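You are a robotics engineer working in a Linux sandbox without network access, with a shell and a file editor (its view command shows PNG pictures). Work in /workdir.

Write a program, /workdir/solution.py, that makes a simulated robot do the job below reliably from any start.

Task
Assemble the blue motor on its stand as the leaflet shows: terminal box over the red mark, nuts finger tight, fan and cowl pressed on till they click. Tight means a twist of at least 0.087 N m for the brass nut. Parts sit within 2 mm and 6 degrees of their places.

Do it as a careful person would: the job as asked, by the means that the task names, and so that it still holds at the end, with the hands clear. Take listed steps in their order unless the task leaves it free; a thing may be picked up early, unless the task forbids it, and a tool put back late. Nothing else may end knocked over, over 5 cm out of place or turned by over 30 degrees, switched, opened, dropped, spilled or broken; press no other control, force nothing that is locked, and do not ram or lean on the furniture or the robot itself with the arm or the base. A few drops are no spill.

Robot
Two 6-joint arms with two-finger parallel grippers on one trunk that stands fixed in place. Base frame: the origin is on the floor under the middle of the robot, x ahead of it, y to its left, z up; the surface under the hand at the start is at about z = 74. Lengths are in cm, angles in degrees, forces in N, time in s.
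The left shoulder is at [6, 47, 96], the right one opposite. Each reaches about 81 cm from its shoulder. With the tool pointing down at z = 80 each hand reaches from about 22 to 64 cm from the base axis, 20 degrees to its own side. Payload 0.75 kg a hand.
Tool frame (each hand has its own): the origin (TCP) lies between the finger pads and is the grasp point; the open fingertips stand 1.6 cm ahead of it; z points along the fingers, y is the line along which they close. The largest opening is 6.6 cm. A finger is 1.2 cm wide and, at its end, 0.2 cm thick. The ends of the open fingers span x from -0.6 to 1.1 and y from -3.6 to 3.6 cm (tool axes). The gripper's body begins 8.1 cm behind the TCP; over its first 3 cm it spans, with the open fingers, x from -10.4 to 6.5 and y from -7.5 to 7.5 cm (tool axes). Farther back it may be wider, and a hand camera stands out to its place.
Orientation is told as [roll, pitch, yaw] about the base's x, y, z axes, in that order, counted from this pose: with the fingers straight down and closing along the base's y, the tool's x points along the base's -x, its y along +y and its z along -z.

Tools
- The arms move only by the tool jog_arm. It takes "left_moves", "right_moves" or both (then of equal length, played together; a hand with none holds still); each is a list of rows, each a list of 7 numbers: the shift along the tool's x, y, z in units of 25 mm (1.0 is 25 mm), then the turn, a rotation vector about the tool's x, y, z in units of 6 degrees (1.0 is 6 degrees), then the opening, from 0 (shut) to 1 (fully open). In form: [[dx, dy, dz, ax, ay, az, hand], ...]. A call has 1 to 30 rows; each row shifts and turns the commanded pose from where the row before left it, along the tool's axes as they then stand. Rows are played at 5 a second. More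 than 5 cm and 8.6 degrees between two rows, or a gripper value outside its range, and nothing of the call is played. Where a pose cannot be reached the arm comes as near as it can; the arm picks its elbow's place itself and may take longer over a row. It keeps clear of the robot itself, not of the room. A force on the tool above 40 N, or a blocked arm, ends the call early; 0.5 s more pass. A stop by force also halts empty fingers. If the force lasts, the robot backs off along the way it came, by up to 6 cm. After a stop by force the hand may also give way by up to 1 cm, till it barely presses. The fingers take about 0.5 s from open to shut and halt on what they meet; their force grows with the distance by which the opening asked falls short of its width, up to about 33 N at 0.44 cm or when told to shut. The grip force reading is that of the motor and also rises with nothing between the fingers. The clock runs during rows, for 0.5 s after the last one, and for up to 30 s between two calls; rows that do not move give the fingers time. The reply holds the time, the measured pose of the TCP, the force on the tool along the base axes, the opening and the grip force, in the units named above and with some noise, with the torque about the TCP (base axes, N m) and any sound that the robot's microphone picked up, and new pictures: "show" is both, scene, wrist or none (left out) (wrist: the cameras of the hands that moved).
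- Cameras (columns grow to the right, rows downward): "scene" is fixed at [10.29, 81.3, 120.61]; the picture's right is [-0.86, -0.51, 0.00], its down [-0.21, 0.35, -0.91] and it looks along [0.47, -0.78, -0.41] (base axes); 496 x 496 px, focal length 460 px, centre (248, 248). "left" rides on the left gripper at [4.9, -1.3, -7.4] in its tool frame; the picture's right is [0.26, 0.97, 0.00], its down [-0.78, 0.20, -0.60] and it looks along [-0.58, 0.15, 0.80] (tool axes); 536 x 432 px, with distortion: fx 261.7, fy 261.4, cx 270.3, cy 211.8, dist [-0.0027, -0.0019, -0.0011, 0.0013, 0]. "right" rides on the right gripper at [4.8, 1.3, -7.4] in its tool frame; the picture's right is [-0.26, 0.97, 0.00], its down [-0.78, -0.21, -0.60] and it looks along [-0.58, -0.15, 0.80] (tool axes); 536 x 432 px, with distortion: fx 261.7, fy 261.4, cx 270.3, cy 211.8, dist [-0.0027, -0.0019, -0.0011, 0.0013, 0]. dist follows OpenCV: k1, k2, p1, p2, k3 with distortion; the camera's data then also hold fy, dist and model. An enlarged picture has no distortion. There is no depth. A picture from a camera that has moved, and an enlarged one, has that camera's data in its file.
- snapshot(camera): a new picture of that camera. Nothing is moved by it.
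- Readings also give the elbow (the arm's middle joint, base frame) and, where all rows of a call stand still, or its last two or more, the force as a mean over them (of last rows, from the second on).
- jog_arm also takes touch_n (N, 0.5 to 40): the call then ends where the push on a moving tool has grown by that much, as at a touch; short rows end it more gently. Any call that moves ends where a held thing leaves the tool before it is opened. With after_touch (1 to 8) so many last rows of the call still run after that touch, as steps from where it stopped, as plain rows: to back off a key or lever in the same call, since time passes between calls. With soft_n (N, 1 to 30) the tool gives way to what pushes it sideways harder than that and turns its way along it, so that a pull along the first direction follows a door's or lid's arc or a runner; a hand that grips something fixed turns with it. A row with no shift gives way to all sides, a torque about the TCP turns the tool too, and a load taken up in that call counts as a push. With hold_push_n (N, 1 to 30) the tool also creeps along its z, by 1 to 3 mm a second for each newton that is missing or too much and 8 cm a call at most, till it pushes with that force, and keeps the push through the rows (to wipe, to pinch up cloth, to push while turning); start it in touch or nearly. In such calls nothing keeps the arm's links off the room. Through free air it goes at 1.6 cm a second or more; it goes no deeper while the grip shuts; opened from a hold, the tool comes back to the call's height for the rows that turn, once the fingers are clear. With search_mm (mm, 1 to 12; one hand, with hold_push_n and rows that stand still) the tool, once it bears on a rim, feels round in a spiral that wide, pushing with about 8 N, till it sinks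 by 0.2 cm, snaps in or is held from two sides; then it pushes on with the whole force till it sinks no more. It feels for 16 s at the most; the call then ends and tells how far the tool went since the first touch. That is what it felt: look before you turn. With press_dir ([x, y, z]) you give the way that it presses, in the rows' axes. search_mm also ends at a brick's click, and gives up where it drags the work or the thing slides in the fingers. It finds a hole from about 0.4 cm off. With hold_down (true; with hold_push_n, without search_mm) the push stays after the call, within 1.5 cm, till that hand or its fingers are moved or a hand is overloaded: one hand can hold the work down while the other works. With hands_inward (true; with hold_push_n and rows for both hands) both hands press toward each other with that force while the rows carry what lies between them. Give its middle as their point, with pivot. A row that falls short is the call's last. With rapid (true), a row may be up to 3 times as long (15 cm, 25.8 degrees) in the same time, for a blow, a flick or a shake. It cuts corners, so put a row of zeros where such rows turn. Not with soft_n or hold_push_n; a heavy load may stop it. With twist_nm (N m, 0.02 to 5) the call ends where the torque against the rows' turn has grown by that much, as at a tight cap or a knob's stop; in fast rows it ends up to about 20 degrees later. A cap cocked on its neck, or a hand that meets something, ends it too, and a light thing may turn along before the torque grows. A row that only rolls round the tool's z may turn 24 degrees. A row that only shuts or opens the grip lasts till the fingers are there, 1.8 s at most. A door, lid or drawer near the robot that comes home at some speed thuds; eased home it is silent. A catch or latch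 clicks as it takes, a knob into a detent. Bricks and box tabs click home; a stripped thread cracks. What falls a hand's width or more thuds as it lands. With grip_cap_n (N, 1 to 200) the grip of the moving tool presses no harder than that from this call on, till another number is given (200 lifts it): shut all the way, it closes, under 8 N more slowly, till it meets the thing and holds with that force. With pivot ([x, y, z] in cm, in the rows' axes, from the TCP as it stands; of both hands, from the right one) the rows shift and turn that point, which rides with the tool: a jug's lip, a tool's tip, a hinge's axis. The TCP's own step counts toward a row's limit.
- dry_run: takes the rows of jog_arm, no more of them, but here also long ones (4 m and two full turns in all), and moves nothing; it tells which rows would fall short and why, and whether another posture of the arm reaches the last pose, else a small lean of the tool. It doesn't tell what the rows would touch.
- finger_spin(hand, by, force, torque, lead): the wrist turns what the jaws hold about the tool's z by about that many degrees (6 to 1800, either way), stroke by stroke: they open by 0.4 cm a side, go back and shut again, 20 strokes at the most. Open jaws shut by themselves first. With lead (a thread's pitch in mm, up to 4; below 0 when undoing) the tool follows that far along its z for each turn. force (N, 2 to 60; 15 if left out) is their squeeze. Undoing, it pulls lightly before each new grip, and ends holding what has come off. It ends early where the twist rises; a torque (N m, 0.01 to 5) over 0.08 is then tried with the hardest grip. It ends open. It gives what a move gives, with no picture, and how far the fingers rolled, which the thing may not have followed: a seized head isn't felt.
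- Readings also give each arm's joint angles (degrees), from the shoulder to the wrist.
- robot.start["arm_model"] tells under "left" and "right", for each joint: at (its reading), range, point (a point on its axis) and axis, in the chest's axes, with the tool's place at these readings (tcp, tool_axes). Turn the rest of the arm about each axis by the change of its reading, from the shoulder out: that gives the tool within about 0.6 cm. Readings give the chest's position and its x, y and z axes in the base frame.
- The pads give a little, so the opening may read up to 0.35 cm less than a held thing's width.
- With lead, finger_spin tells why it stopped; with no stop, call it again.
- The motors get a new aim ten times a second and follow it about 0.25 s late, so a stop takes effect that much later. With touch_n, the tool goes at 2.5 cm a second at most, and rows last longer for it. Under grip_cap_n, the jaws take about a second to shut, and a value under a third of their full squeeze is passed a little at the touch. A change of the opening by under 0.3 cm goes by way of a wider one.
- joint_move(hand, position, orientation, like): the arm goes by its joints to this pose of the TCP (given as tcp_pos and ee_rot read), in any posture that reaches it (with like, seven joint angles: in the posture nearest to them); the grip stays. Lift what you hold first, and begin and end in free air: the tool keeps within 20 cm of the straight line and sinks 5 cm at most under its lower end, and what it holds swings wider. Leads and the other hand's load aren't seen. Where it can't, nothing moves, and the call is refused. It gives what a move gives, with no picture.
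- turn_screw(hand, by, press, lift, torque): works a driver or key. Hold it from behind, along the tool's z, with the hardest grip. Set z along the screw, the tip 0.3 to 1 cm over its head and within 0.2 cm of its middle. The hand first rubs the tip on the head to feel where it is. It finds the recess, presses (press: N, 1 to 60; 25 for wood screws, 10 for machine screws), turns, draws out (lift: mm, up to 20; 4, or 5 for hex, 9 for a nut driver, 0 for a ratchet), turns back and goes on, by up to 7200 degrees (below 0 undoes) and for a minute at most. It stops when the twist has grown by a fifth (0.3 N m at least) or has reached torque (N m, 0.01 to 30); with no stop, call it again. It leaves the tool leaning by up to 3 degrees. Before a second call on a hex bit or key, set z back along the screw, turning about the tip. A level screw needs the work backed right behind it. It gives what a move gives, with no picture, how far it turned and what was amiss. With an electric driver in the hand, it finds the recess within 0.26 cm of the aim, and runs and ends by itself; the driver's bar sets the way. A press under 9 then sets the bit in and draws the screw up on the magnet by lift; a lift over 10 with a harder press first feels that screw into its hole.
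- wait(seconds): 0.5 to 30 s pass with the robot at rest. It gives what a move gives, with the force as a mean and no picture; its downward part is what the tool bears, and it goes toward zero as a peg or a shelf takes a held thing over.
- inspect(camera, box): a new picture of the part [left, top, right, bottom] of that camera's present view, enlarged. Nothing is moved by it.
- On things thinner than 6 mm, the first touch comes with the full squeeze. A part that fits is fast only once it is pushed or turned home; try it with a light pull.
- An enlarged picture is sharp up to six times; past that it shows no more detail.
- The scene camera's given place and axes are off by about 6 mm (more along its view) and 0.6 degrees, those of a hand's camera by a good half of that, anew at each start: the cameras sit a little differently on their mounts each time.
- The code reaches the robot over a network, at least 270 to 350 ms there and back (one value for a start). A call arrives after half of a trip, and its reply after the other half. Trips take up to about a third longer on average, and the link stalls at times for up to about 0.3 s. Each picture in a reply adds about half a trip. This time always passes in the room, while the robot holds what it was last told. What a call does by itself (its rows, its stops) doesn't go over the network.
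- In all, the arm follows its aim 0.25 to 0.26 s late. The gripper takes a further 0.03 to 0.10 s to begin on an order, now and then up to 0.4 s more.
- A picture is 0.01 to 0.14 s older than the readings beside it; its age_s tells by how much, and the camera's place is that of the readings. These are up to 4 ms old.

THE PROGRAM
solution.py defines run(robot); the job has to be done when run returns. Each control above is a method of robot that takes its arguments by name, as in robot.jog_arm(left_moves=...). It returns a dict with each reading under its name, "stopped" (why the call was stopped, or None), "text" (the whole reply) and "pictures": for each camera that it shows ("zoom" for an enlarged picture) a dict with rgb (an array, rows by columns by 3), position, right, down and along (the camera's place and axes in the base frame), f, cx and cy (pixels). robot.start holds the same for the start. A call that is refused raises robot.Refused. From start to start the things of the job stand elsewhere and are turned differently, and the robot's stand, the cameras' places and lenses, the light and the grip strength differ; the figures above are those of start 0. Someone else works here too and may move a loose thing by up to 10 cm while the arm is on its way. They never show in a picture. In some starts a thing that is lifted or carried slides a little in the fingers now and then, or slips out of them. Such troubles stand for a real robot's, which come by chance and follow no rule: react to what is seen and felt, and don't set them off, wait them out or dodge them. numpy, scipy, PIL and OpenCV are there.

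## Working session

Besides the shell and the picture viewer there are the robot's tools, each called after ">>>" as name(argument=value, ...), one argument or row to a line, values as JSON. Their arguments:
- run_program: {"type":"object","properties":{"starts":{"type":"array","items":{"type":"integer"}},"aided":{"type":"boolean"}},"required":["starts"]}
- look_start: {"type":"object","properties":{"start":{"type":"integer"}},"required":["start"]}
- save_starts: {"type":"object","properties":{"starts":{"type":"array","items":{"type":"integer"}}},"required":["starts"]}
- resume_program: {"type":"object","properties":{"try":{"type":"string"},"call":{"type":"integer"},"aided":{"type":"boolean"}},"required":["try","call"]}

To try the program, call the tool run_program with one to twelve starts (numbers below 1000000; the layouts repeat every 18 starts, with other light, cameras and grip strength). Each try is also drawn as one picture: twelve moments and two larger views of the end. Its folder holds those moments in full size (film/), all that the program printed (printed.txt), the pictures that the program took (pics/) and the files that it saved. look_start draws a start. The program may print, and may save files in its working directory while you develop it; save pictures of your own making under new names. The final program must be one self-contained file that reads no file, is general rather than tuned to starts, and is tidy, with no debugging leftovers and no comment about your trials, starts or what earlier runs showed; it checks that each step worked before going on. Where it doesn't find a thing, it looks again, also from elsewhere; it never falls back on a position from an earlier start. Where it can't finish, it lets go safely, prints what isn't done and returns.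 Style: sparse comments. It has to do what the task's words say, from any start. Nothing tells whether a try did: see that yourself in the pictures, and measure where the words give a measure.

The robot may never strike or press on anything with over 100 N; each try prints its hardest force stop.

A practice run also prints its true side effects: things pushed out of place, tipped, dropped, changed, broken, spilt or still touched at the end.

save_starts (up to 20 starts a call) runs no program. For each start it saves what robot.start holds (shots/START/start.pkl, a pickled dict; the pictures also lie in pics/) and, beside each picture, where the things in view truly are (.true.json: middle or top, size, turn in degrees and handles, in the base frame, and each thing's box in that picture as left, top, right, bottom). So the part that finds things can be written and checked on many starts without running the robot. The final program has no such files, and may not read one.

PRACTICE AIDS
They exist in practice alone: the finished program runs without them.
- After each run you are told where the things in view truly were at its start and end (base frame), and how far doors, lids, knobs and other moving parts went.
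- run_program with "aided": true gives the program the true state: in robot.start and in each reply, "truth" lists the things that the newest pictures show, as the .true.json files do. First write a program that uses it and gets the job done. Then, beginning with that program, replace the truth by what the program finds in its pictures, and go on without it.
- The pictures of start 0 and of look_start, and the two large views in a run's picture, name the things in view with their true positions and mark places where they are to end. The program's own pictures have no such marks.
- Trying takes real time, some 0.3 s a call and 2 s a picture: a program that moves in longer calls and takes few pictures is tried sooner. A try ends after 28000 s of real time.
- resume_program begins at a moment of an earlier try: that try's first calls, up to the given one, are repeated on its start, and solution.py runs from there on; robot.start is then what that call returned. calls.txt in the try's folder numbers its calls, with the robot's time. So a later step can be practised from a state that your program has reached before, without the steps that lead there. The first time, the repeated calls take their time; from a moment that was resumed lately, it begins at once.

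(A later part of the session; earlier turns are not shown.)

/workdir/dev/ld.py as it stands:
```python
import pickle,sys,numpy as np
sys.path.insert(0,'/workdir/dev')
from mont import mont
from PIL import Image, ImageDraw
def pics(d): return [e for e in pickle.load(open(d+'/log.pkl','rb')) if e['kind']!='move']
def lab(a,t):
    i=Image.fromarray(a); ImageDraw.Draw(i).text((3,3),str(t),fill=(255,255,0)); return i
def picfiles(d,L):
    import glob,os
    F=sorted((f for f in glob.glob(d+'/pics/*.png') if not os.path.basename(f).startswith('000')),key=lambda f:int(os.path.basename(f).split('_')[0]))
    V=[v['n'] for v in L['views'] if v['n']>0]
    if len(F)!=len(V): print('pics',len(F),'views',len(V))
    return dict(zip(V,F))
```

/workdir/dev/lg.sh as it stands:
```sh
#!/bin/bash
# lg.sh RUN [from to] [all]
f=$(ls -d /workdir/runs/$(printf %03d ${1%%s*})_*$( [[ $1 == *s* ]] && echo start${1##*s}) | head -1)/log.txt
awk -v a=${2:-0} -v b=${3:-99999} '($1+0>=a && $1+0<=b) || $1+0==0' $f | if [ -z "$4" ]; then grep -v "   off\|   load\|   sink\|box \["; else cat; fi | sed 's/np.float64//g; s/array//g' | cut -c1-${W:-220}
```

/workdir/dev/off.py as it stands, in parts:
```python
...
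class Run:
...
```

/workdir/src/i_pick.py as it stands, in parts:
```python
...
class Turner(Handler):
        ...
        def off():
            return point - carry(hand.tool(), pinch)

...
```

```bash
cd /workdir; cat src/h_plan.py
```

```text
# ---------------------------------------------------------------- choosing a grasp

ALL_ROUND = range(0, 360, 15)
LEANS = (0, 4, 8, 12, 16, 20, 25, 30, 35, 40, 45)


class Grip:
    """A place to pinch a part: its middle, its width, how low the fingertips may go, and how far they open round it."""

    def __init__(self, point, width, floor, depth=0.25, yaws=ALL_ROUND, leans=LEANS, tilt=(0, 0, 0), ahead=0.0,
                 slack=0.9, loose=0.6, cost=0.0, force=200):
        self.point, self.cost, self.force = np.array(point, float), cost, force
        self.width, self.gap, self.loose = width, width + slack, width + loose
        grasps = []
        for lean, yaw in ((lean, yaw) for lean in leans for yaw in yaws):
            R = rot(tilt) @ attitude(yaw, lean)
            pad = np.array([0.3 + (0.3 * (depth < 0.5) + ahead) * math.sin(math.radians(lean)), 0, 1.58 - depth])
            T = frame(self.point - R @ pad, R)
            short = floor - carry(T, FINGER_POINTS[:6])[:, 2].min()
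            grasps.append(shifted(T, UP * (short if ahead else max(0, short))))
        self.grasps = np.array(grasps)


def stator_grip(side, outer, floor, roll, leans, cost=0.0):
    """One finger goes into the bore, the other outside; the hand rolls outward so that the stator cannot tip."""
    floor -= 0.0087 * roll * (outer - 2.1)
    return Grip(rot_z(side) @ [outer / 2 + 0.95, 0, floor + 0.25], outer - 1.95, floor, 0.25, (side + 90, side - 90), leans,
                rot_z(side) @ [0, roll, 0], ahead=0.9, slack=1.2, loose=0.9, cost=cost)


GRIPS = {SPACER: [Grip((0, 0, 0.25), 2.5, 0.05, 0.15, loose=1.5)],
         BEARING: [Grip((0, 0, 0.62), 2.6, 0.37, 0.22, loose=1.4)],
         ROTOR: [Grip((0, 0, 11.2), 1.0, 10.3, 0.9, slack=1.6),
                 Grip((0, 0, 9.25), 1.4, 8.65, 0.5, leans=range(30, 70, 5), slack=2, cost=0.5),
                 Grip((0, 0, 7.3), 4.0, 6.0, 0.6, leans=range(50, 70, 5), slack=1.4, cost=3),
                 Grip((0, 0, 6.55), 4.0, 0, 0.35, range(0, 360, 8), range(70, 140, 10), slack=1.1, cost=2)],
         STATOR: [stator_grip(0, 6.1, 4.2, 8, (18, 24, 30)), stator_grip(0, 6.1, 4.2, 8, (36, 42), 9)],
         SHIELD: [Grip((0, 0, 1.5), 3.6, 1.0, 0.45)],
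         WASHER: [Grip((0, 0, 0.1), 1.36, -0.45, force=7),
                  Grip((0, 0, 0.1), 1.36, 0, 0.1, leans=LEANS[:8], ahead=0.6, cost=2, force=7),
                  Grip((0, 0, 0.1), 1.36, 0, 0.1, leans=LEANS[8:], ahead=0.6, cost=6, force=7)],
         NUT: [Grip((0, 0, 0.7), 1.2, 0.25, 0.4, range(30, 360, 60)),
               Grip((0, 0, 0.6), 1.39, 0.1, 0.25, range(0, 360, 60), range(40, 65, 5), cost=3)],
         FAN: [Grip((0, 0, 1.7), 1.8, 1.3, 0.35)],
         COWL: [Grip((0, 0, 3.65), 3.0, 3.25, 0.35)],
         CAPACITOR: [Grip((0, 0, 4.7), 2.5, 4.1, 0.5), Grip((0, 0, 4.3), 2.5, 3.5, 0.5, leans=range(45, 70, 5), cost=1)]}
SLIDING_GRIPS = [*GRIPS[STATOR], stator_grip(0, 6.1, 4.2, 8, (36, 42), 0.5), stator_grip(0, 6.1, 3.7, 3, (0,)),
                 stator_grip(90, 4.6, 2.8, 2, (0,), 0.7),
                 *[stator_grip(side, 4.1, 4.1, 5, (0, 24, 42), 1.5) for side in (165, 195, 255, 285)]]


def upright_cylinders(kind, T):
    """Cylinders that cover a part at T."""
    rows = []
    for x, y, radius, z0, z1 in kind.bulk:
        if abs(T[2, 2]) > 0.95:
            a, b = carry(T, [(x, y, z0), (x, y, z1)])
            rows.append((*(a + b)[:2] / 2, radius, min(a[2], b[2]), max(a[2], b[2])))
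        else:
            for c in carry(T, [(x, y, z) for z in np.linspace(z0, z1, int((z1 - z0) / radius) + 3)[1:-1]]):
                rows.append((*c[:2], radius, c[2] - radius, c[2] + radius))
    return np.array(rows)


def finger_points(gap):
    one = FINGER_POINTS + [0, gap / 2, 0]
    return np.r_[one, one * [1, -1, 1]]


def distance_to_body(T, points):
    """How near the gripper's body at T, or at each of a stack of poses, comes to the points."""
    local = ((points - T[..., None, :3, 3]) @ T[..., :3, :3])[..., None, :]
    out = np.maximum(np.maximum(BODY[:, 0] - local, local - BODY[:, 1]), 0)
    return np.linalg.norm(out, axis=-1).min((-1, -2), initial=9)


class Room:
    """What stands near a spot. With some give, the hand may come a little nearer to it than is planned for."""

    def __init__(self, world, spot, without, give=0.0):
        self.give = give
        things = [t for t in [world.stand] + world.things if t is not without and t.anchor not in world.hands]
        solids = np.concatenate([upright_cylinders(t.kind, world.pose(t)) for t in things] +
                                [np.array(world.trays + [(0, 0, 500, 0, BENCH)]) - [0, 0, 0, 0, 0.3]])
        cloud = np.concatenate([carry(world.pose(t), t.kind.cloud) for t in things])
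        self.solids = solids[np.hypot(*(solids[:, :2] - spot[:2]).T) - solids[:, 2] < 15]
        self.cloud = cloud[(np.hypot(*(cloud[:, :2] - spot[:2]).T) < 22) & (cloud[:, 2] > BENCH + 2)]

    def round(self, points):
        return distance_to_cylinders(points, self.solids).min()

    def tightness(self, T, gap):
        """A cost for the hand's being close to things at T; infinite if it meets one."""
        body = min(distance_to_body(T, self.cloud), carry(T, BODY_CORNERS)[:, 2].min() - TRAY_TOP)
        if body < 0.4 - self.give or (fingers := self.round(carry(T, finger_points(gap)))) < 0.05 - self.give:
            return math.inf
        return 4 * max(0, 0.6 - fingers) + 20 * max(0, 0.1 - fingers) + max(0, 1.5 - body)


def strain(hand, T, rise, weight, give=0.0):
    """A cost for the arm's posture as it comes straight down to T; infinite if it cannot."""
    top, longest, q = shifted(T, UP * rise), longest_stretch(weight), np.abs(hand.inverse(T))
    cost = (np.degrees(np.arccos(np.minimum(-T[..., 2, 2], 1))) / 12 + (q[..., 3] + q[..., 5]) / 70 +
            np.maximum(30 - q[..., 4], 0) / 10 + np.maximum(q[..., 5] - 135, 0) / 8 +
            np.maximum(hand.stretch(top) + 1.8 - longest, 0) / 4)
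    longest += 3.5 * give
    return np.where((T[..., 2, 2] < -0.45) & hand.reaches(top, longest) & hand.reaches(T, longest), cost, math.inf)


class Seat:
    """Where a part is to go. It first meets its guides `entry` higher and is let go `drop` higher."""

    def __init__(self, kind, z, entry, drop=0.0, at=(0, 0), anchor='stand', turn=0, lie=np.eye(4)):
        self.kind, self.point, self.entry, self.drop, self.anchor = kind, np.array([*at, z], float), entry, drop, anchor
        self.turns = range(turn, turn + 360, 360 if lie[2, 2] < 1 else kind.period if kind in (STATOR, SHIELD) else 15)
        self.lie = lie

    def let_go(self, grasp):
        """The drop, or more where the fingertips would land on the rim of the bearing's pocket."""
        return max(self.drop, RIM - self.point[2] - carry(grasp, FINGER_POINTS[:6])[:, 2].min())


Plan = namedtuple('Plan', 'cost hand grip grasp seat', defaults=[math.inf] + [None] * 4)


class Planner(Finder):
    """Chooses hands, grasps and places on the bench at which a part changes hands."""

    def seat_pose(self, seat, turn=None, height=0.0):
        turn = seat.turns[0] if turn is None else turn
        return self.anchor(seat.anchor) @ frame(seat.point + UP * height, rot_z(turn)) @ seat.lie

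    def best_turn(self, hand, seat, grasp, gap, room):
        """The cost of setting a part into its seat when it is held like this, and its turn there."""
        poses = np.array([self.seat_pose(seat, turn, seat.let_go(grasp) + 0.3) for turn in seat.turns]) @ grasp
        costs = strain(hand, poses, seat.entry - seat.drop + 1.5, seat.kind.weight, room.give)
        if seat.kind is NUT and seat.anchor == 'stand':
            costs += np.clip(3 * (np.roll(hand.stretch(poses), 4) - 58.6), 0, 5)  # it is turned on from there
        best = (math.inf, None)
        for i in np.argsort(costs):
            if costs[i] < best[0]:
                sight = carry(poses[i], np.linspace(TIP, hand.eye()[:3, 3], 12)[2:])
                cost = costs[i] + room.tightness(poses[i], gap) + (8 if seat.kind is CAPACITOR else 2) * (room.round(sight) < 0.3)
                best = (cost, seat.turns[i]) if cost < best[0] else best
        return best

    def grasps(self, kind, pose):
        """The ways to reach a part that lies at pose, the easiest first."""
        found = []
        for hand, grip in ((hand, grip) for hand in self.hands.values() for grip in GRIPS[kind]):
            tools = pose @ grip.grasps
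            costs = grip.cost + strain(hand, tools, 2.5, kind.weight)
            costs += (np.maximum(hand.moment(tools, kind.weight) - STRENGTH, 0) / 2) ** 2
            costs += 2 * np.maximum(sum((tools[:, :3, :3] * R).sum((1, 2)) > 2.8 for R in self.tried) - 1, 0)
            found += [Plan(cost, hand, grip, grasp) for grasp, cost in zip(grip.grasps, costs) if cost < math.inf]
        return sorted(found, key=lambda plan: plan.cost)

    def direct(self, thing, pose, seat, limit=math.inf, grasps=None):
        """The best way to take a thing from pose to a seat in one go."""
        here, there = Room(self, pose[:3, 3], thing), Room(self, self.seat_pose(seat)[:3, 3], thing)
        best, known = Plan(), {}
        for cost, hand, grip, grasp, _ in self.grasps(thing.kind, pose) if grasps is None else grasps:
            limit = min(limit, best.cost)
            if cost >= limit:
                break
            key = (hand, grip, *(seat.lie @ grasp)[2].round(2), round(heading(seat.lie @ grasp[:, 1])) % seat.turns.step)
            if key not in known:
                known[key] = self.best_turn(hand, seat, grasp, grip.loose - 0.2, there)[0]
            cost += known[key]
            if cost < limit:
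                cost += here.tightness(pose @ grasp, grip.gap)
                if cost < limit:
                    best = Plan(cost, hand, grip, grasp, seat)
        return best

    def stops(self, thing, avoid=(), lying=False):
        """Roomy places on the bench, first those that both arms reach; for each, its seats and their costs."""
        (low, high), kind, stand = self.bench, thing.kind, self.pose(self.stand)[:3, 3]
        grid = np.array([(x, y, BENCH + 0.5) for x in np.arange(low[0] + min(kind.radius, 4) + 1.5, high[0], 1.5)
                         for y in np.arange(stand[1] - 38, min(high[1], 24), 1.5)])
        solids = np.r_[self.solids([self.stand] + [t for t in self.things if t is not thing]),
                       np.reshape([*self.trays, *avoid], (-1, 5))]
        room = distance_to_cylinders(grid, solids).min(1) - kind.bulk[:2, 2].max()
        far = np.max([np.hypot(*(grid[:, :2] - hand.shoulder[:2]).T) for hand in self.hands.values()], axis=0)
        spots = []
        for i in np.argsort(np.maximum(far - 56, 0) / 4 + np.maximum(5 - room, 0) / 2 + np.maximum(30 - grid[:, 0], 0) / 10):
            if room[i] > 1 and all(norm(grid[i] - spot) > 2.5 for spot in spots):
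                spots.append(grid[i])
                seats = [Seat(kind, min(kind.levels), 0.3, 0, grid[i, :2], 'bench', turn)
                         for turn in range(0, kind.period if kind in (STATOR, SHIELD) else 1, 15)]
                if lying:
                    R = rot_z(-heading(self.pose(thing)[:, 2])) @ self.pose(thing)[:3, :3]
                    lie = frame([-kind.height / 2, 0, 0], rot_y(90 - angle_between(R[:, 2], UP)) @ R)
                    seats = [Seat(kind, BENCH + kind.lying, 0.3, 0, grid[i, :2], 'bench', turn, lie) for turn in range(90, 271, 30)]
                clear = [distance_to_cylinders(carry(self.seat_pose(seat), kind.cloud), solids).min() for seat in seats]
                yield [(seat, max(0, 2 - gap)) for seat, gap in zip(seats, clear) if gap > 0.7]

    def plan(self, thing, seat):
        """The next leg of a thing's way to its seat: there, or to a place where it can be gripped anew."""
        pose, kind = self.pose(thing), thing.kind
        grasps = self.grasps(kind, pose)
        best = self.direct(thing, pose, seat, grasps=grasps)
        lying = kind is ROTOR and pose[2, 2] < 0.5
        relay = 5 if lying else kind.relay
        for n, stops in enumerate(self.stops(thing, lying=lying)):
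            if best.cost < relay + 1 or (n > 7 and best.hand):
                break
            for stop, extra in stops:
                first = self.direct(thing, pose, stop, best.cost - relay - extra, grasps)
                if first.hand:
                    cost = relay + extra + first.cost
                    cost += self.direct(thing, self.seat_pose(stop), seat, best.cost - cost).cost
                    if cost < best.cost:
                        best = first._replace(cost=cost)
        if not best.hand:
            thing.match = 0  # others of its kind go first
            raise Trouble(f'the {kind.name} cannot be reached', 3)
        return best

    def aside(self, thing, path):
        """How a thing is taken out of the stator's path."""
        for stops in self.stops(thing, np.concatenate([upright_cylinders(STATOR, T) for T in path]) + [0, 0, 2.2, -2, 0]):
            plans = [self.direct(thing, self.pose(thing), stop) for stop, _ in stops]
            if any(plan.hand for plan in plans):
                return min(plans, key=lambda plan: plan.cost)
        raise Trouble(f'there is no room for the {thing.kind.name}')

    def nearest_stop(self, hand):
        """A place at which the load can be set down as it is held."""
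        lying = hand.load.kind is ROTOR and self.pose(hand.load)[2, 2] < 0.5
        for stop, _ in (pair for stops in self.stops(hand.load, lying=lying) for pair in stops):
            if self.best_turn(hand, stop, inv(hand.load.local), hand.gap, Room(self, stop.point, hand.load))[0] < math.inf:
                return stop
        raise Trouble(f'there is no room for the {hand.load.kind.name}')

    def solids(self, things):
        return np.concatenate([upright_cylinders(t.kind, self.pose(t)) for t in things] + [np.zeros((0, 5))])

    def can_haul(self, hand, thing, grasp, pose, goal):
        """Whether a heavy thing gets from pose to goal, clear of all else, with what the shoulder can lift."""
        load = Thing(thing.kind, hand.name, inv(grasp))
        try:
            up, onward = route(hand, pose @ grasp, goal @ grasp, load)
        except Trouble:
            return False
        poses = np.array(hand.spared([pose @ grasp] + up + onward, load))
        solids = self.solids([self.stand] + [t for t in self.things if t is not thing and t.kind.span > 2])
        clear = [distance_to_cylinders(carry(T @ load.local, thing.kind.cloud), solids).min() for T in poses[:len(up)]]
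        lifts = hand.inverse(poses)[:, 1]
        return (min(clear) > min(1.5, clear[0] - 0.1) and hand.reaches(poses, longest_stretch(thing.kind.weight) + 0.6).all()
                and norm(poses[-1] - onward[-1]) < 0.01 and (hand.lifts(poses[-1], load) or lifts.min() < lifts[-1] - 1.5))

    def sliding_plan(self, thing, seat):
        """How the stator is slid along the bench to where one arm can lift it onto its seat.

        Returns the legs as (plan, poses) and the light things that lie in its way.
        """
        start, (low, _), stand = self.pose(thing), self.bench, self.pose(self.stand)[:3, 3]
        first = np.minimum(np.ceil((low + [5.5, 7] - start[:2, 3]) / 2), 0).astype(int)
        last = np.maximum((stand[:2] + [5, 14] - start[:2, 3]) // 2, 0).astype(int)
        size = (*(last - first + 1), 24)
        cells = np.array([nudged(start, np.r_[2 * (first + (i, j)), 0, 0, 0, 15 * k]) for i, j, k in np.ndindex(size)])
        cells, home, reserve = cells.reshape(*size, 4, 4), (*map(int, -first), 0), np.ones(size)
        reserve[home] = 0

        def clearance(solids):
            return np.min([(np.linalg.norm((cells @ [x, y, 0, 1])[..., None, :2] - solids[:, :2], axis=-1) -
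                            solids[:, 2] - radius).min(-1) for x, y, radius, _, _ in thing.kind.bulk], axis=0)

        light = {t: clearance(self.solids([t])) for t in self.things if t.kind in (SHIELD, COWL, CAPACITOR, FAN)}
        fixed = clearance(np.r_[self.solids([self.stand] + [t for t in self.things if t is not thing and t not in light]),
                                np.reshape(self.trays, (-1, 5))])
        toll = np.where(fixed < min(1, fixed[home]), math.inf, 0.1 + 0.1 * np.maximum(2.5 - fixed, 0))
        for clear in light.values():
            toll += 0.5 * (clear < min(1.2, clear[home])) + 0.05 * np.clip(2.5 - clear, 0, 2)
        tall = np.concatenate([carry(self.pose(t), t.kind.cloud) for t in self.motor()])
        tall = tall[tall[:, 2] > DECK + 3][::5]

        holds, there = [], Room(self, stand, thing)
        for hand, grip in ((hand, grip) for hand in self.hands.values() for grip in SLIDING_GRIPS):
            for grasp in grip.grasps:
                tools = cells @ grasp
                cost = strain(hand, tools, 3, 0.3) + toll
                near = (cost < math.inf) & (np.linalg.norm(tools[..., :2, 3] - stand[:2], axis=-1) < 21)
                cost[near] += np.where(distance_to_body(tools[near], tall) < 1.5, math.inf, 0)
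                lift, goal = np.full(size, math.inf), None
                if grip in GRIPS[STATOR]:
                    seating, turn = self.best_turn(hand, seat, grasp, grip.width + 0.2, there)
                    goal = self.seat_pose(seat, turn, seat.entry + 2.3)
                    seating += max(hand.moment(goal @ grasp, STATOR.weight) - STRENGTH - 15, 0) / 2
                    easy = hand.lifts(tools, Thing(STATOR, hand.name, inv(grasp)), 2 * reserve)
                    high = hand.inverse(tools)[..., 1] < hand.inverse(goal @ grasp)[1] - 2 - 1.5 * reserve
                    lift = np.where(easy | high, cost + grip.cost + seating + 0.7 * ~easy + np.maximum(4 - fixed, 0) / 4,
                                    math.inf)
                holds.append((Plan(grip.cost, hand, grip, grasp, seat), cost, lift, goal))

        moves = [(i, j, 0, math.hypot(i, j)) for i in (-1, 0, 1) for j in (-1, 0, 1) if i or j] + [(0, 0, 1, 1), (0, 0, -1, 1)]
        queue, came = [(0.0, ('rest', 0, home), None)], {}
        while queue:
            spent, state, before = heapq.heappop(queue)
            if state in came:
                continue
            came[state] = before
            mode, n, cell = state
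            if mode == 'lift':
                plan, _, _, goal = holds[n]
                if self.can_haul(plan.hand, thing, plan.grasp, cells[cell], goal):
                    break
                continue
            if mode == 'rest':
                ways = [(extra, (kind, m, cell)) for m, (plan, cost, lift, _) in enumerate(holds)
                        for extra, kind in ((2 + plan.cost + cost[cell] / 2, 'slide'), (lift[cell], 'lift'))]
            else:
                ways = [(0, ('rest', 0, cell))]
                for i, j, k, length in moves:
                    to = (cell[0] + i, cell[1] + j, (cell[2] + k) % 24)
                    if 0 <= to[0] < size[0] and 0 <= to[1] < size[1]:
                        ways.append((length * (toll[to] + 0.01 * holds[n][1][to]), ('slide', n, to)))
            for extra, after in ways:
                if extra < math.inf and after not in came:
                    heapq.heappush(queue, (spent + float(extra), after, state))
        else:
            raise Trouble('the stator cannot be brought within reach', 3)
        legs, passed = [], []
        while state:
            mode, n, cell = state
            if mode != 'rest':
                passed.insert(0, cell)
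            elif passed:
                legs, passed = [(plan, passed)] + legs, []
            plan, state = holds[n][0], came[state]
        in_way = [t for t, clear in light.items()
                  if any(clear[cell] < min(1.2, clear[home]) for _, passed in legs for cell in passed)]
        return [(plan, [cells[cell] for cell in passed]) for plan, passed in legs], in_way
```

```bash
cd /workdir; cat dev/off.py; echo ------; cat dev/t38.py | head -60; echo ------; cat dev/t74.py; echo -----; cat dev/fn.sh; ls runs | tr '\n' ' ' | cut -c1-3000
```

```text
"""offline replay helpers"""
import glob,pickle,time,os,sys
for _f in sorted(glob.glob('/workdir/src/*.py'))+['/workdir/dev/hooks.py']: exec(compile(open(_f).read(),_f,'exec'))
sys.path.insert(0,'/workdir/dev')
from ld import lab,mont,Image,picfiles
def log(*a): pass
class Run:
    def __init__(s,name):
        s.d=glob.glob('/workdir/runs/'+name)[0]; s.L=pickle.load(open(s.d+'/log.pkl','rb')); s.V={v['n']:v for v in s.L['views']}; s.F=picfiles(s.d,s.L)
    def world(s,n): return restore(Fitter,None,pickle.loads(s.V[n]['state'] if n in s.V else s.L['ck'][n]))
    def view(s,w,n):
        e=s.V[n]; st=pickle.loads(e['state'])
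        for k,h in w.hands.items(): h.q,h.gap=st['hands'][k]['q'],st['hands'][k]['gap']
        f=s.F[n]; v=w.view(e['name'],dict(e['pic'],rgb=np.array(Image.open(f).convert('RGB')))); v.n=n; return v
def truth_of(s):
    import re
    blk=open('/workdir/truth_all.txt').read().split('--- ')[1:][s%18]; out=[]
    for l in blk.strip().split('\n')[1:]:
        a=[eval(t) for t in re.findall(r'\[[^\]]*\]',l)]; out.append((l.split('[')[0].strip(),np.array(a[0]),float(l.split(']')[2].split()[0])))
    return out
class Fake: pass
def fresh(s):
    r=Fake(); r.start=pickle.load(open(f'/workdir/shots/{s}/start.pkl','rb')); return Fitter(r)
------
"""per-edge support in zoomed views"""
import os,re; os.environ['OMP_NUM_THREADS']=os.environ['OPENBLAS_NUM_THREADS']='1'
exec(open('/workdir/dev/off.py').read())
from collections import defaultdict
S=defaultdict(lambda:defaultdict(list)); MT=defaultdict(list); ims=[]
for d in sorted(glob.glob('/workdir/runs/04[67]*')):
    R=Run(os.path.basename(d)); cnt=defaultdict(int)
    for n,txt,_ in R.L['ov']:
        m=re.fullmatch(r'(\D+) (\S+)/(\S+)',txt)
        if not m or n<55 or m[1]=='stand' or cnt[m[1]]>5: continue
        w=R.world(n); v=R.view(w,n); cnt[m[1]]+=1
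        c=[t for t in w.things if t.kind.name[:6]==m[1] and t.anchor=='bench']
        if not c: continue
        t=min(c,key=lambda t:norm(v.project(w.middle(t))-v.size/2))
        if norm(v.project(w.middle(t))-v.size/2)>120: continue
        t.doubt=spread(.5,.08,.3,5); w.fit(v,[t],learn=False,search=1)(); MT[t.kind].append((t.match,t.tint))
        M=inv(v.pose)@t.local; rows,_=v.edges_of(t.shape,M); local=carry(M,rows[:,:3]); N=v.normals(local,rows[:,3:6]@M[:3,:3].T)
        sg=np.hypot(1.2,.008*1.2*v.f/local[:,2]); off,st=v.edges_across(v.pixels(local),N,int(2.3*sg.mean())+1)
        p=np.minimum(2*(st*np.exp(-.5*(off/sg[:,None])**2)).max(1),1)
        for l in set(rows[:,10]): k=rows[:,10]==l; S[t.kind][t.shape.labels[int(l)]].append((p[k].sum(),k.sum(),rows[k,9].sum()))
        if t.kind is ROTOR and cnt['rotor']==1: ims.append(Image.fromarray(v.rgb))
for k in S:
    print(k.name,len(MT[k]),'match',np.percentile(np.array(MT[k])[:,0],[0,10,50]),'tint',np.percentile(np.array(MT[k])[:,1],[0,10,50]))
    tot=sum(np.sum(a,0)[2] for a in S[k].values())
    print('    ',' '.join('%s%.2f/%.2f:%.2f(%d%%)'%(l[0][0],l[1],l[2],np.sum(a,0)[0]/np.sum(a,0)[1],100*np.sum(a,0)[2]/tot) for l,a in S[k].items() if np.sum(a,0)[2]/tot>.015))
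mont(ims[:6],'/tmp/a.png',3,480)
------
import glob,re,sys
for d in sorted(glob.glob('/workdir/runs/%03d_*'%int(sys.argv[1]))):
    out=[];th=None
    for l in open(d+'/log.txt'):
        if m:=re.match(r'\d+ plan washer \S+ (\w)\w+ (\d+)',l): pl=m[1]+m[2]
        if m:=re.match(r'(\d+)    thread \[(.*?)\] (\S+)',l): th=m
        if (m:=re.match(r'(\d+) SITS washer (\S+) (\S+)',l)):
            if th: out.append('| %s %s(%s t%.0f)'%(pl,th[1],' '.join('%d'%(100*float(x)) for x in th[2].split()),float(th[3]))+' @'+m[1]); th=None
            if m[2]=='0' or float(m[3])>.66: out.append(m[3][1:]+('' if m[2]=='0' else 'h'+m[2]))
    if out: print(d[-3:],*out)
-----
m(){ grep -E "^($2) " /workdir/runs/$(printf %03d ${1%%s*})_start${1##*s}/moves.txt | cut -c1-190 | sed 's/lag.*gap/gap/'; }
M(){ grep -E "^($2) " /workdir/runs/$(printf %03d ${1%%s*})_start${1##*s}/moves.txt | cut -c1-190; }
l(){ W=170 /workdir/dev/lg.sh $1 $2 $3 all | grep -v "detect\|load 1\|fit \|CK\|stops so far: [0-9]*$" | cut -c1-130; }
L(){ W=170 /workdir/dev/lg.sh $1 $2 $3 | grep -v "detect\|fit \|CK\|stops so far: [0-9]*$" | cut -c1-130; }
002_start0 003_start2 004_start2 005_start2 006_start2 007_start0 007_start10 007_start4 008_start4 009_start4 010_start4 011_start4 012_start4 013_start4 014_start4 015_start4 016_start4 017_start4 018_start4 019_start4 020_start4 021_start4 022_start4 023_start4 024_start4 025_start4 026_start4 027_start4 028_start4 029_start4 030_start4 031_start4 032_start4 033_start4 034_start4 035_start4 036_start4 037_start4 038_start4 039_start4 040_start4 041_start4 042_start4 043_start4 044_start4 045_start4 046_start2 046_start5 046_start7 047_start18 047_start19 047_start20 047_start21 047_start24 047_start26 047_start27 047_start28 047_start31 047_start34 048_start36 048_start37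 048_start38 048_start39 048_start40 048_start42 048_start43 048_start44 048_start45 048_start46 048_start49 048_start52 049_start4 050_start4 051_start55 051_start56 051_start59 051_start60 051_start61 051_start62 051_start63 051_start65 051_start66 051_start68 051_start69 051_start71 052_start72 052_start73 052_start74 052_start76 052_start77 052_start78 052_start79 052_start81 052_start83 052_start84 052_start88 052_start89 053_start101 053_start102 053_start103 053_start105 053_start106 053_start107 053_start108 053_start90 053_start91 053_start92 053_start96 053_start98 054_start109 054_start111 054_start116 054_start117 054_start118 054_start123 054_start124 054_start125 054_start126 054_start127 054_start142 054_start144 055_start145 055_start146 055_start148 055_start149 055_start150 055_start151 055_start157 055_start158 055_start160 055_start162 055_start180 055_start198 
```

```bash
cd /workdir; cat src/d_arm.py | sed -n 60,295p; cat build.py
```

```text
    def stretch(self, T):
        return np.linalg.norm(self.wrist(T), axis=-1)

    def inverse(self, T):
        """The joint angles for a pose, or for a stack of poses."""
        w, full = self.wrist(T), self.stretch(T)
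        a, crook = norm(ELBOW), math.atan2(ELBOW[0], ELBOW[2])
        d = np.clip(full, 1, a + FOREARM - 0.01)
        bend = np.arccos((d * d - a * a - FOREARM ** 2) / (2 * a * FOREARM)) + crook
        lift = np.arccos(w[..., 2] / full) - np.arccos((d * d + a * a - FOREARM ** 2) / (2 * a * d)) - crook
        yaw = np.arctan2(w[..., 1], w[..., 0])
        cy, sy, cp, sp = (f(angle)[..., None] for angle in (yaw, lift + bend) for f in (np.cos, np.sin))
        out, y, up = cy * T[..., 0, :] + sy * T[..., 1, :], cy * T[..., 1, :] - sy * T[..., 0, :], T[..., 2, :]
        x, z = cp * out - sp * up, sp * out + cp * up
        return np.degrees(np.stack([self.side * yaw, lift, bend, self.side * np.arctan2(y[..., 2], x[..., 2]),
                                    np.arccos(np.clip(z[..., 2], -1, 1)), self.side * np.arctan2(z[..., 1], -z[..., 0])], -1))

    def reaches(self, T, stretch=59.6):
        q = self.inverse(T)
        return (self.stretch(T) < stretch) & (T[..., 0, 3] > 21) & ((q > JOINT_LOW) & (q < JOINT_HIGH)).all(-1)

    def leaned_to_reach(self, T, stretch=59.9, before=None):
        """T, with the tool leaned about its tip as far as reaching it needs, and not rolled past the last joint's end."""
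        axis, roll = unit(np.cross(T[:3, 3] - self.shoulder, UP)), self.inverse(T if before is None else before)[5]
        for lean in sorted(range(-70, 70), key=abs):
            leaned = nudged(T, np.r_[0, 0, 0, axis * lean])
            rolled = roll + wrap(self.inverse(leaned)[5] - roll)
            leaned = leaned @ frame(R=rot_z(self.side * (np.clip(rolled, -165.9, 165.9) - rolled)))
            if self.reaches(leaned, stretch):
                return leaned
        raise Trouble(f'the {self.name} arm does not reach there')

    def jacobian(self, q):
        T = self.forward(q)
        return np.array([gap_to(T, self.forward(q + d)) for d in np.eye(6) * 0.01]).T * 100

    def joints_at(self, read, q):
        """Sharpens the coarsely told joint angles with the finely told pose."""
        weights = np.array([150, 150, 150, 30, 30, 30])[:, None]
        J = self.jacobian(q) * weights
        return q + np.linalg.solve(J.T @ J + np.eye(6) * 100, J.T @ (gap_to(self.forward(q), read) * weights[:, 0]))

    def take(self, reply):
        key = self.name + '_'
        R = Rotation.from_euler('xyz', reply[key + 'ee_rot'], degrees=True).as_matrix() @ POINT_DOWN
        self.q = self.joints_at(frame(reply[key + 'tcp_pos'], R), np.delete(reply[key + 'joint angles'], 2))
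        self.gap = reply[key + 'finger_gap']
        self.force = np.array(reply.get(key + 'mean force', reply[key + 'force']))
        self.torque = np.array(reply[key + 'wrist_torque'])

    def play_of(self, q, errors=None):
        """True less read joint angles: fixed offsets, sag under the arm's weight, and what was last seen on top."""
        e = self.errors if errors is None else errors
        upper, fore, tool = np.sin(np.radians([q[1] + 11, q[1] + q[2], q[1] + q[2] + q[4]]))
        return e[:6] + e[15:21] + [0, e[12] * (upper + 0.7 * fore - 1.3), e[13] * (fore - 1), 0, e[14] * tool, 0]

    def tool(self, q=None, errors=None):
        q = self.q if q is None else q
        return self.forward(q + self.play_of(q, errors))

    def eye(self, errors=None):
        """The camera in the tool's frame."""
        return nudged(self.mount, (self.errors if errors is None else errors)[6:12])

    def joints_for(self, T):
        q = self.inverse(T)
        return q - self.play_of(q)

    def send(self, aims, **options):
        """Plays the aims as rows and tells why the arm stopped early, if it did."""
        rows, ends, at = [], [], self.aim
        for aim in aims:
            move, start = gap_to(at, aim), at
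            n = max(1, math.ceil(norm(move[:3]) / 4.5), math.ceil(norm(move[3:]) / (25.4 if options.get('rapid') else 8.4)))
            for i in range(1, n + 1):
                end = nudged(start, move * i / n)
                step = inv(at) @ end
                rows.append([*map(float, step[:3, 3] / 2.5), *map(float, rotvec(step) / 6), float(self.opening)])
                ends.append(end)
                at = end
        for first in range(0, len(rows), 30):
            batch = rows[first:first + 30]
            reply = self.robot.jog_arm(**{self.name + '_moves': batch}, **options)
            self.take(reply)
            self.clicks += len(re.findall('heard:.*snap', reply['text'])) - len(re.findall('heard:.*pop', reply['text']))
            self.drift += 1
            self.aim = ends[first + len(batch) - 1]
            why = reply['stopped'] or next((key for key in reply if 'out of reach' in key), None)
            if why:
                self.aim, self.drift = self.forward(self.q + self.lead(self.q, 0)), math.inf
            if self.load and (self.gap < 0.15 or 'left the tool' in str(why)):
                self.take(self.robot.wait(seconds=1))
                raise Trouble(f'the {self.load.kind.name} has slipped')
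            if why:
                return why
        return None

    def resync(self):
        """Makes the commanded pose a known one again; only for free air."""
        angles = Rotation.from_matrix(self.aim[:3, :3] @ POINT_DOWN).as_euler('xyz', degrees=True)
        try:
            self.take(self.robot.joint_move(hand=self.name, position=self.aim[:3, 3].tolist(),
                                            orientation=angles.tolist(), like=np.insert(self.q, 2, 0).tolist()))
            self.drift = 0
        except self.robot.Refused:
            pass

    def lead(self, q, way):
        """How far the aims have to run ahead of joints that turn this way, against sag and friction."""
        weight = weight_of(self.load)
        sag = np.array([0, 0.75 + 0.01 * q[1] + 1.6 * weight, 0.45 + weight ** 2, 0, 0.15 + 0.3 * weight ** 2, 0])
        return way * np.array([0.09, 0.5 + 0.01 * q[1] + 0.4 * weight, 0.45 + 0.3 * weight ** 2, 0.15, 0.2, 0.2]) - sag

    def moment(self, T, weight, centre=0 * UP):
        """What the shoulder bears at T, in kg cm, with a weight at that point of the tool."""
        wrist, tool, load = (np.linalg.norm((T @ frame(point))[..., :2, 3] - self.shoulder[:2], axis=-1)
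                             for point in (-WRIST * UP, 0 * UP, centre))
        elbow = norm(ELBOW) * np.sin(np.radians(self.inverse(T)[..., 1] + 11))
        return 0.8 * elbow + 1.01 * wrist + 0.36 * tool + weight * load

    def lifts(self, T, load, reserve=0.0):
        return self.moment(T, load.kind.weight, carry(load.local, UP * load.kind.height / 2)) < STRENGTH - reserve

    def stalled(self, T, load):
        return weight_of(load) > 0.5 and not self.lifts(T, load)

    def spared(self, poses, load):
        """The poses, moved outward wherever the shoulder is too loaded to rise, so that the elbow lifts alone."""
        result = poses[:1]
        for T in poses[1:]:
            lift = self.inverse(result[-1])[1]
            if self.inverse(T)[1] < lift and self.stalled(result[-1], load):
                elbow, wrist = rot_y(lift) @ ELBOW, self.wrist(T)
                reach = elbow[0] + math.sqrt(max(FOREARM ** 2 - (wrist[2] - elbow[2]) ** 2, 0))
                T = shifted(T, unit(wrist * [1, 1, 0]) * (reach - norm(wrist[:2])))
            result.append(T)
        return result

    def follow(self, poses, **options):
        aims, last = [], self.q
        for wanted, T in zip(poses, self.spared([self.tool(), *poses], self.load)[1:]):
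            q = self.joints_for(T)
            self.way = np.where(np.abs(q - last) > 0.05, np.sign(q - last), self.way)
            self.way[1] *= T is wanted
            aims.append(self.forward(q + self.lead(q, self.way)))
            last = q
        return self.send(aims + aims[-1:], **options)

    def line_to(self, T, step=0.5, **options):
        start = self.tool()
        way = gap_to(start, T)
        n = int(max(norm(way[:3]) / step, norm(way[3:]) / 3)) + 1
        return self.follow([nudged(start, way * i / n) for i in range(1, n + 1)], **options)

    def allowance(self, move):
        """The shift of the aim that takes up most of the joints' slack and moves the tool by this much."""
        J, weight, middle = self.jacobian(self.q), weight_of(self.load), self.lead(self.q, 0)
        into, lag = np.linalg.inv(J), self.inverse(self.aim) - self.q - middle
        lag -= 0.8 * (weight < 0.5) * into[:, 3:] @ np.linalg.solve(into[3:, 3:], lag[3:])
        band = self.lead(self.q, np.array([1, 0.8, 0.55, 0.5, 0.4, 1])) - middle
        low, high, total = np.minimum(-band - lag, 0), np.maximum(band - lag, 0), np.zeros(3)
        # A tilt for which the shoulder has to rise would let the tool drop till the friction there gives.
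        shift = move[:3] + 0.8 * J[:3, 1] * np.clip(into[1, 3:5] @ move[3:5], low[1], 0)
        stalled = self.stalled(self.tool(), self.load)
        low[1] *= not stalled
        for _ in range(60):
            asked = into[:, :3] @ total
            slack = np.clip(0.6 * J[:3] @ np.clip(asked, low, high), -0.9, 0.9)
            total += 0.2 * (shift + slack + stalled * J[:3, 1] * np.clip(asked[1], -2, 0) - total)
        return total

    def slide(self, shift, step=0.2, turn=np.zeros(3), about=TIP, **options):
        """Shifts the tool, sideways first. Small turns are carried out in lumps, so most slides have none."""
        parts = np.linspace(0, 1, max(2, math.ceil(norm(shift) / step)) + 1)[1:]
        start, back = self.aim @ frame(about), frame(-about)
        moves = [np.r_[shift, turn] * np.minimum(np.array([2, 2, 1, 2, 2, 2]) * u, 1) for u in (*parts, 1)]
        return self.send([nudged(start, np.r_[self.allowance(move), move[3:]]) @ back for move in moves], **options)

    def lower(self, point, goal, within, askew):
        """Brings a point of the tool down to where it is at the goal, in ever shorter legs, steering on the readings."""
        free = self.force[2]
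        for _ in range(9):
            off = gap_to(self.tool() @ frame(point), goal @ frame(point))
            log('   off', rot_z(-heading(goal[:3, 3] - self.shoulder)) @ off[:3], off[3:], self.force[2])
            if self.force[2] > max(free + 7, 7 - 3 * weight_of(self.load)) or off[2] > 0.2:
                break
            if off[2] > -0.12 and norm(off[:2]) < within:
                break
            far, hinge = off[2] < -0.45, self.jacobian(self.q)[3:, 1]
            if self.stalled(self.tool(), self.load):
                off[3:] -= hinge * min(off[3:] @ hinge, 0.5)  # a tilt that needs the shoulder to rise is put up with
            shift = np.r_[0.85 * off[:2], min(off[2] * (0.6 if far else 0.9), 0)]
            if self.slide(shift, turn=off[3:] * (far and norm(off[3:]) > askew), about=point):
                break
        return carry(goal, point) - carry(self.tool(), point)

    def home_in(self, point, goal, within, askew=math.inf):
        """Lowers the tool to the goal, and does it over again from a little higher if it ends beside it."""
        for _ in range(2):
            off = self.lower(point, goal, within, askew)
            if norm(off[:2]) < within:
                return off
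            if self.stalled(self.tool(), self.load):
                self.slide(UP * (off[2] + 0.6))
            else:
                self.line_to(shifted(self.tool(), UP * 1.0))
        return self.lower(point, goal, within, askew)

    def sink(self, point, goal, push, steer=False):
        """Lets a point of the tool down to the goal's height, or till it presses with that force or a click is heard."""
        clicks, push = self.clicks, push + DRAG - 5 * weight_of(self.load)
        for _ in range(25):
            off, missing = goal - carry(self.tool(), point), push - self.force[2]
            log('   sink', off, self.force)
            if off[2] > -0.08 or missing < 0 or self.clicks > clicks:
                break
            leg = np.clip(min(-off[2], missing / 8), 0.2, 0.3 if steer else 1.0)
            if self.slide(np.r_[0.6 * steer * off[:2], -leg], 0.3):
                break

    def stir(self, radius):
        """Circles from the wrist out to the radius and back, so that a part that rests on a rim slips in."""
        turns, wrist, most = np.linspace(0, 1, 25)[1:], self.aim @ frame(-WRIST * UP), math.degrees(radius / WRIST) + 0.15
        self.send([wrist @ frame(R=rot(rot_z(1440 * u)[:, 0] * most * math.sin(math.pi * u) ** 0.5)) @ frame(WRIST * UP)
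                   for u in (*turns, 1)])

    def rise(self, height):
        self.line_to(self.leaned_to_reach(shifted(self.tool(), UP * height), 60.2))

    def set_gap(self, gap):
        self.opening = float(np.clip(gap / WIDEST, 0, 1))
        self.send([self.aim])

    def shut(self, force=200):
        self.opening = 0.0
        self.send([self.aim], grip_cap_n=force)
"""build.py [final] | [exp.py] [run call]"""
import sys,glob,pickle,zlib,base64,re
src=''.join(open(f).read() for f in sorted(glob.glob('/workdir/src/*.py')))
a=sys.argv[1:]
if a==['final']:
    src=''.join(l for l in src.splitlines(True) if not re.match(r'\s*(log|checkpoint|keep)\(',l))
else:
    src+=open('/workdir/dev/hooks.py').read()
    if a and a[0].endswith('.py'): src+='\n'+open(a.pop(0)).read()
    elif a: src+='\ndef experiment(robot, w):\n    try: w.finish()\n    finally: w.leave()\n'
    if a:
        d=glob.glob('/workdir/runs/%03d_*%s'%(int(a[0].split('s')[0]),'start'+a[0].split('s')[1] if 's' in a[0] else ''))[0]
        src+='\n_STATE = %r\n'%base64.b64encode(zlib.compress(pickle.load(open(d+'/log.pkl','rb'))['ck'][int(a[1])])).decode()
        src+='_D["n"] = %d\n'%int(a[-1])
compile(src,'solution.py','exec'); open('/workdir/solution.py','w').write(src); print(len(src.splitlines()),'lines')
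```

```bash
cd /workdir; cat > dev/t75.py <<'E'
import os,re; os.environ['OMP_NUM_THREADS']=os.environ['OPENBLAS_NUM_THREADS']='1'
exec(open('/workdir/dev/off.py').read())
for r in ('038','039','040','041','044','045'):
    try: R=Run(r+'_start4')
    except Exception as e: print(r,e); continue
    for n,e in R.V.items():
        if not e.get('truth'): continue
        ws=[t for t in e['truth'] if 'washer' in str(t.get('name',t)) ]
        ws=[t for t in ws if (t.get('middle') or t.get('top'))[2]>85.55]
        if ws: print(r,n,e['name'],ws[0])
E
python dev/t75.py | cut -c1-220 | head -40; cat dev/hooks.py | head -90
```

```text
# ================================================================ DEV HOOKS
import pickle as _pk, time as _time, traceback as _tb, base64 as _b64, zlib as _zl
np.set_printoptions(precision=2, suppress=True, linewidth=200)
_D = dict(n=0, views=[], ov=[], ck={}, t0=_time.time(), clock=0, truth=None, moves=[])
def log(*a):
    with open('log.txt', 'a') as f:
        f.write('%d ' % _D['n'] + ' '.join(('%.2f' % x if isinstance(x, float) else str(x)) for x in a) + '\n')
class _Robot:
    def __init__(s, r): s._r = r; s.start = r.start; s.Refused = r.Refused
    def __getattr__(s, name):
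        def call(**k):
            _D['n'] += 1; _D['last'] = name
            try: rep = getattr(s._r, name)(**k)
            except s.Refused as e:
                log('REFUSED', name, e); raise
            _D['clock'] = rep.get('clock', _D['clock']); _D['truth'] = rep.get('truth') or _D['truth']
            if 'left_tcp_pos' in rep:
                extra = [l for l in rep['text'].split('\n') if not l.startswith(('clock', 'left_', 'right_', 'chest', 'left joints allow', 'right joints allow', 'truth'))]
                if extra: log('  !', name, ' / '.join(extra)[:400])
            return rep
        return call
def overlay(w, view, things, scale=1):
    im = cv2.resize(view.rgb, None, fx=scale, fy=scale, interpolation=cv2.INTER_CUBIC)
    into = inv(w.camera(view)); placed = [(t, into @ w.anchor(t.anchor, None, view.joints) @ t.local) for t in things]
    for k, (t, M) in enumerate(placed):
        rows, _ = view.edges_of(t.shape, M, [(o.shape, N) for o, N in placed if o is not t and o.kind])
        for a, b in np.rint((view.pixels(carry(M, rows[:, :3])) + .5) * scale - .5).astype(int):
            im[b:b + 2, a:a + 2] = (0, 255, 0) if k == 0 else (255, 0, 255)
    return im
def _GRIPS(): return [g for gs in GRIPS.values() for g in gs] + SLIDING_GRIPS
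def _thing(t): return dict(t.__dict__, kind=t.kind and t.kind.name, shape=None)
def _state(w):
    return dict(x=w.x.copy(), cov=w.cov.copy(), stand_guess=w.stand_guess, things=[_thing(t) for t in w.things],
                hands={n: {k: (w.things.index(v) if isinstance(v, Thing) else _GRIPS().index(v) if isinstance(v, Grip) else v) for k, v in h.__dict__.items() if k not in ('robot', 'errors', 'heard')} for n, h in w.hands.items()},
                rest={k: v for k, v in w.__dict__.items() if k not in ('robot', 'x', 'cov', 'hands', 'stand_guess', 'stand', 'things', 'lost_at')}, lost={k.name: v for k, v in w.lost_at.items()})
def mkthing(d):
    K = {k.name: k for k in globals().values() if isinstance(k, Kind)}
    t = Thing(K[d['kind']], d['anchor'], d['local']); t.__dict__.update({k: v for k, v in d.items() if k not in ('kind', 'shape')}); return t
def restore(cls, robot, s):
    w = cls.__new__(cls); w.robot = robot; w.x = s['x'].copy(); w.cov = s['cov'].copy(); w.stand_guess = s['stand_guess']
    w.stand = Thing(STAND, 'stand', np.eye(4)); w.things = [mkthing(d) for d in s['things']]; w.__dict__.update(s['rest']); w.hands = {}
    for n, d in s['hands'].items():
        h = w.hands[n] = Hand.__new__(Hand); h.__dict__.update(d); h.robot = robot; h.errors = w.x[SLOT[n]]; h.heard = ''
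        if h.load is not None: h.load = w.things[h.load]
        h.grip = _GRIPS()[d['grip']] if d.get('grip') is not None else None; h.clicks = d.get('clicks', 0)
    w.__dict__.setdefault('doubtful', []); w.__dict__.setdefault('tried', [])
    for h in w.hands.values(): h.__dict__.setdefault('taken', h.load.local if h.load else None)
    w.lost_at = {k: s['lost'][k.name] for k in NEEDED if k.name in s.get('lost', {})}
    return w
def checkpoint(w, tag):
    if w.robot is None: return
    if _D.get('last') in ('inspect', 'snapshot'): w.robot.wait(seconds=0.5)
    _D['ck'][_D['n']] = _pk.dumps(_state(w)); log('=== CK', tag, 'real', round(_time.time() - _D['t0']), 'cpu', round(_time.process_time()), 'clock', _D['clock'])
def _wrap(cls, name):
    def deco(f):
        old = getattr(cls, name); setattr(cls, name, lambda *a, **k: f(old, *a, **k))
    return deco
def install():
    @_wrap(World, 'view')
    def _(old, w, name, picture):
        v = old(w, name, picture); v.n = _D['n']
        _D['views'].append(dict(n=v.n, name=name, pic={k: x for k, x in picture.items() if k != 'rgb'}, state=_pk.dumps(_state(w)), truth=_D['truth']))
        return v
    @_wrap(World, 'fit')
    def _(old, w, view, things, *a, **k):
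        acc = old(w, view, things, *a, **k)
        if _D.get('quiet'): return acc
        def accept():
            before = [w.pose(t) for t in things]; acc()
            txt = ' '.join('%s %.2f/%.2f' % (t.kind.name[:6] if t.kind else 'f', t.match, t.seen) for t in things if t.seen > 0.03 or t is things[0])
            log('  fit', view.name, txt, 'd', gap_to(before[0], w.pose(things[0])))
            keep(w, view, things, txt)
        return accept
    @_wrap(World, 'detect')
    def _(old, w, view, kind, *a, **k):
        _D['quiet'] = True; t0 = _time.time()
        try: found = old(w, view, kind, *a, **k)
        finally: _D['quiet'] = False
        if found:
            log('  detect', kind.name, [(t.local[:3, 3].round(1).tolist(), round(t.match, 2)) for t in found], '%.1fs' % (_time.time() - t0))
            keep(w, view, found, 'det ' + kind.name)
        return found
    @_wrap(Hand, 'send')
    def _(old, h, aims, *a, **k):
        why = old(h, aims, *a, **k)
        with open('moves.txt', 'a') as f:
            f.write('%d %s rows %d tcp %s lag %s q %s gap %.2f F %s M %s %s\n' % (_D['n'], h.name[0], len(aims), h.tool()[:3, 3], h.inverse(h.aim) - h.q, h.q.round(0), h.gap, h.force.round(0), h.torque, why or ''))
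        return whyTraceback (most recent call last):
  File "/workdir/dev/t75.py", line 9, in <module>
    ws=[t for t in ws if (t.get('middle') or t.get('top'))[2]>85.55]
                         ~~~~~~~~~~~~~~~~~~~~~~~~~~~~~~~~~^^^
TypeError: 'NoneType' object is not subscriptable
```

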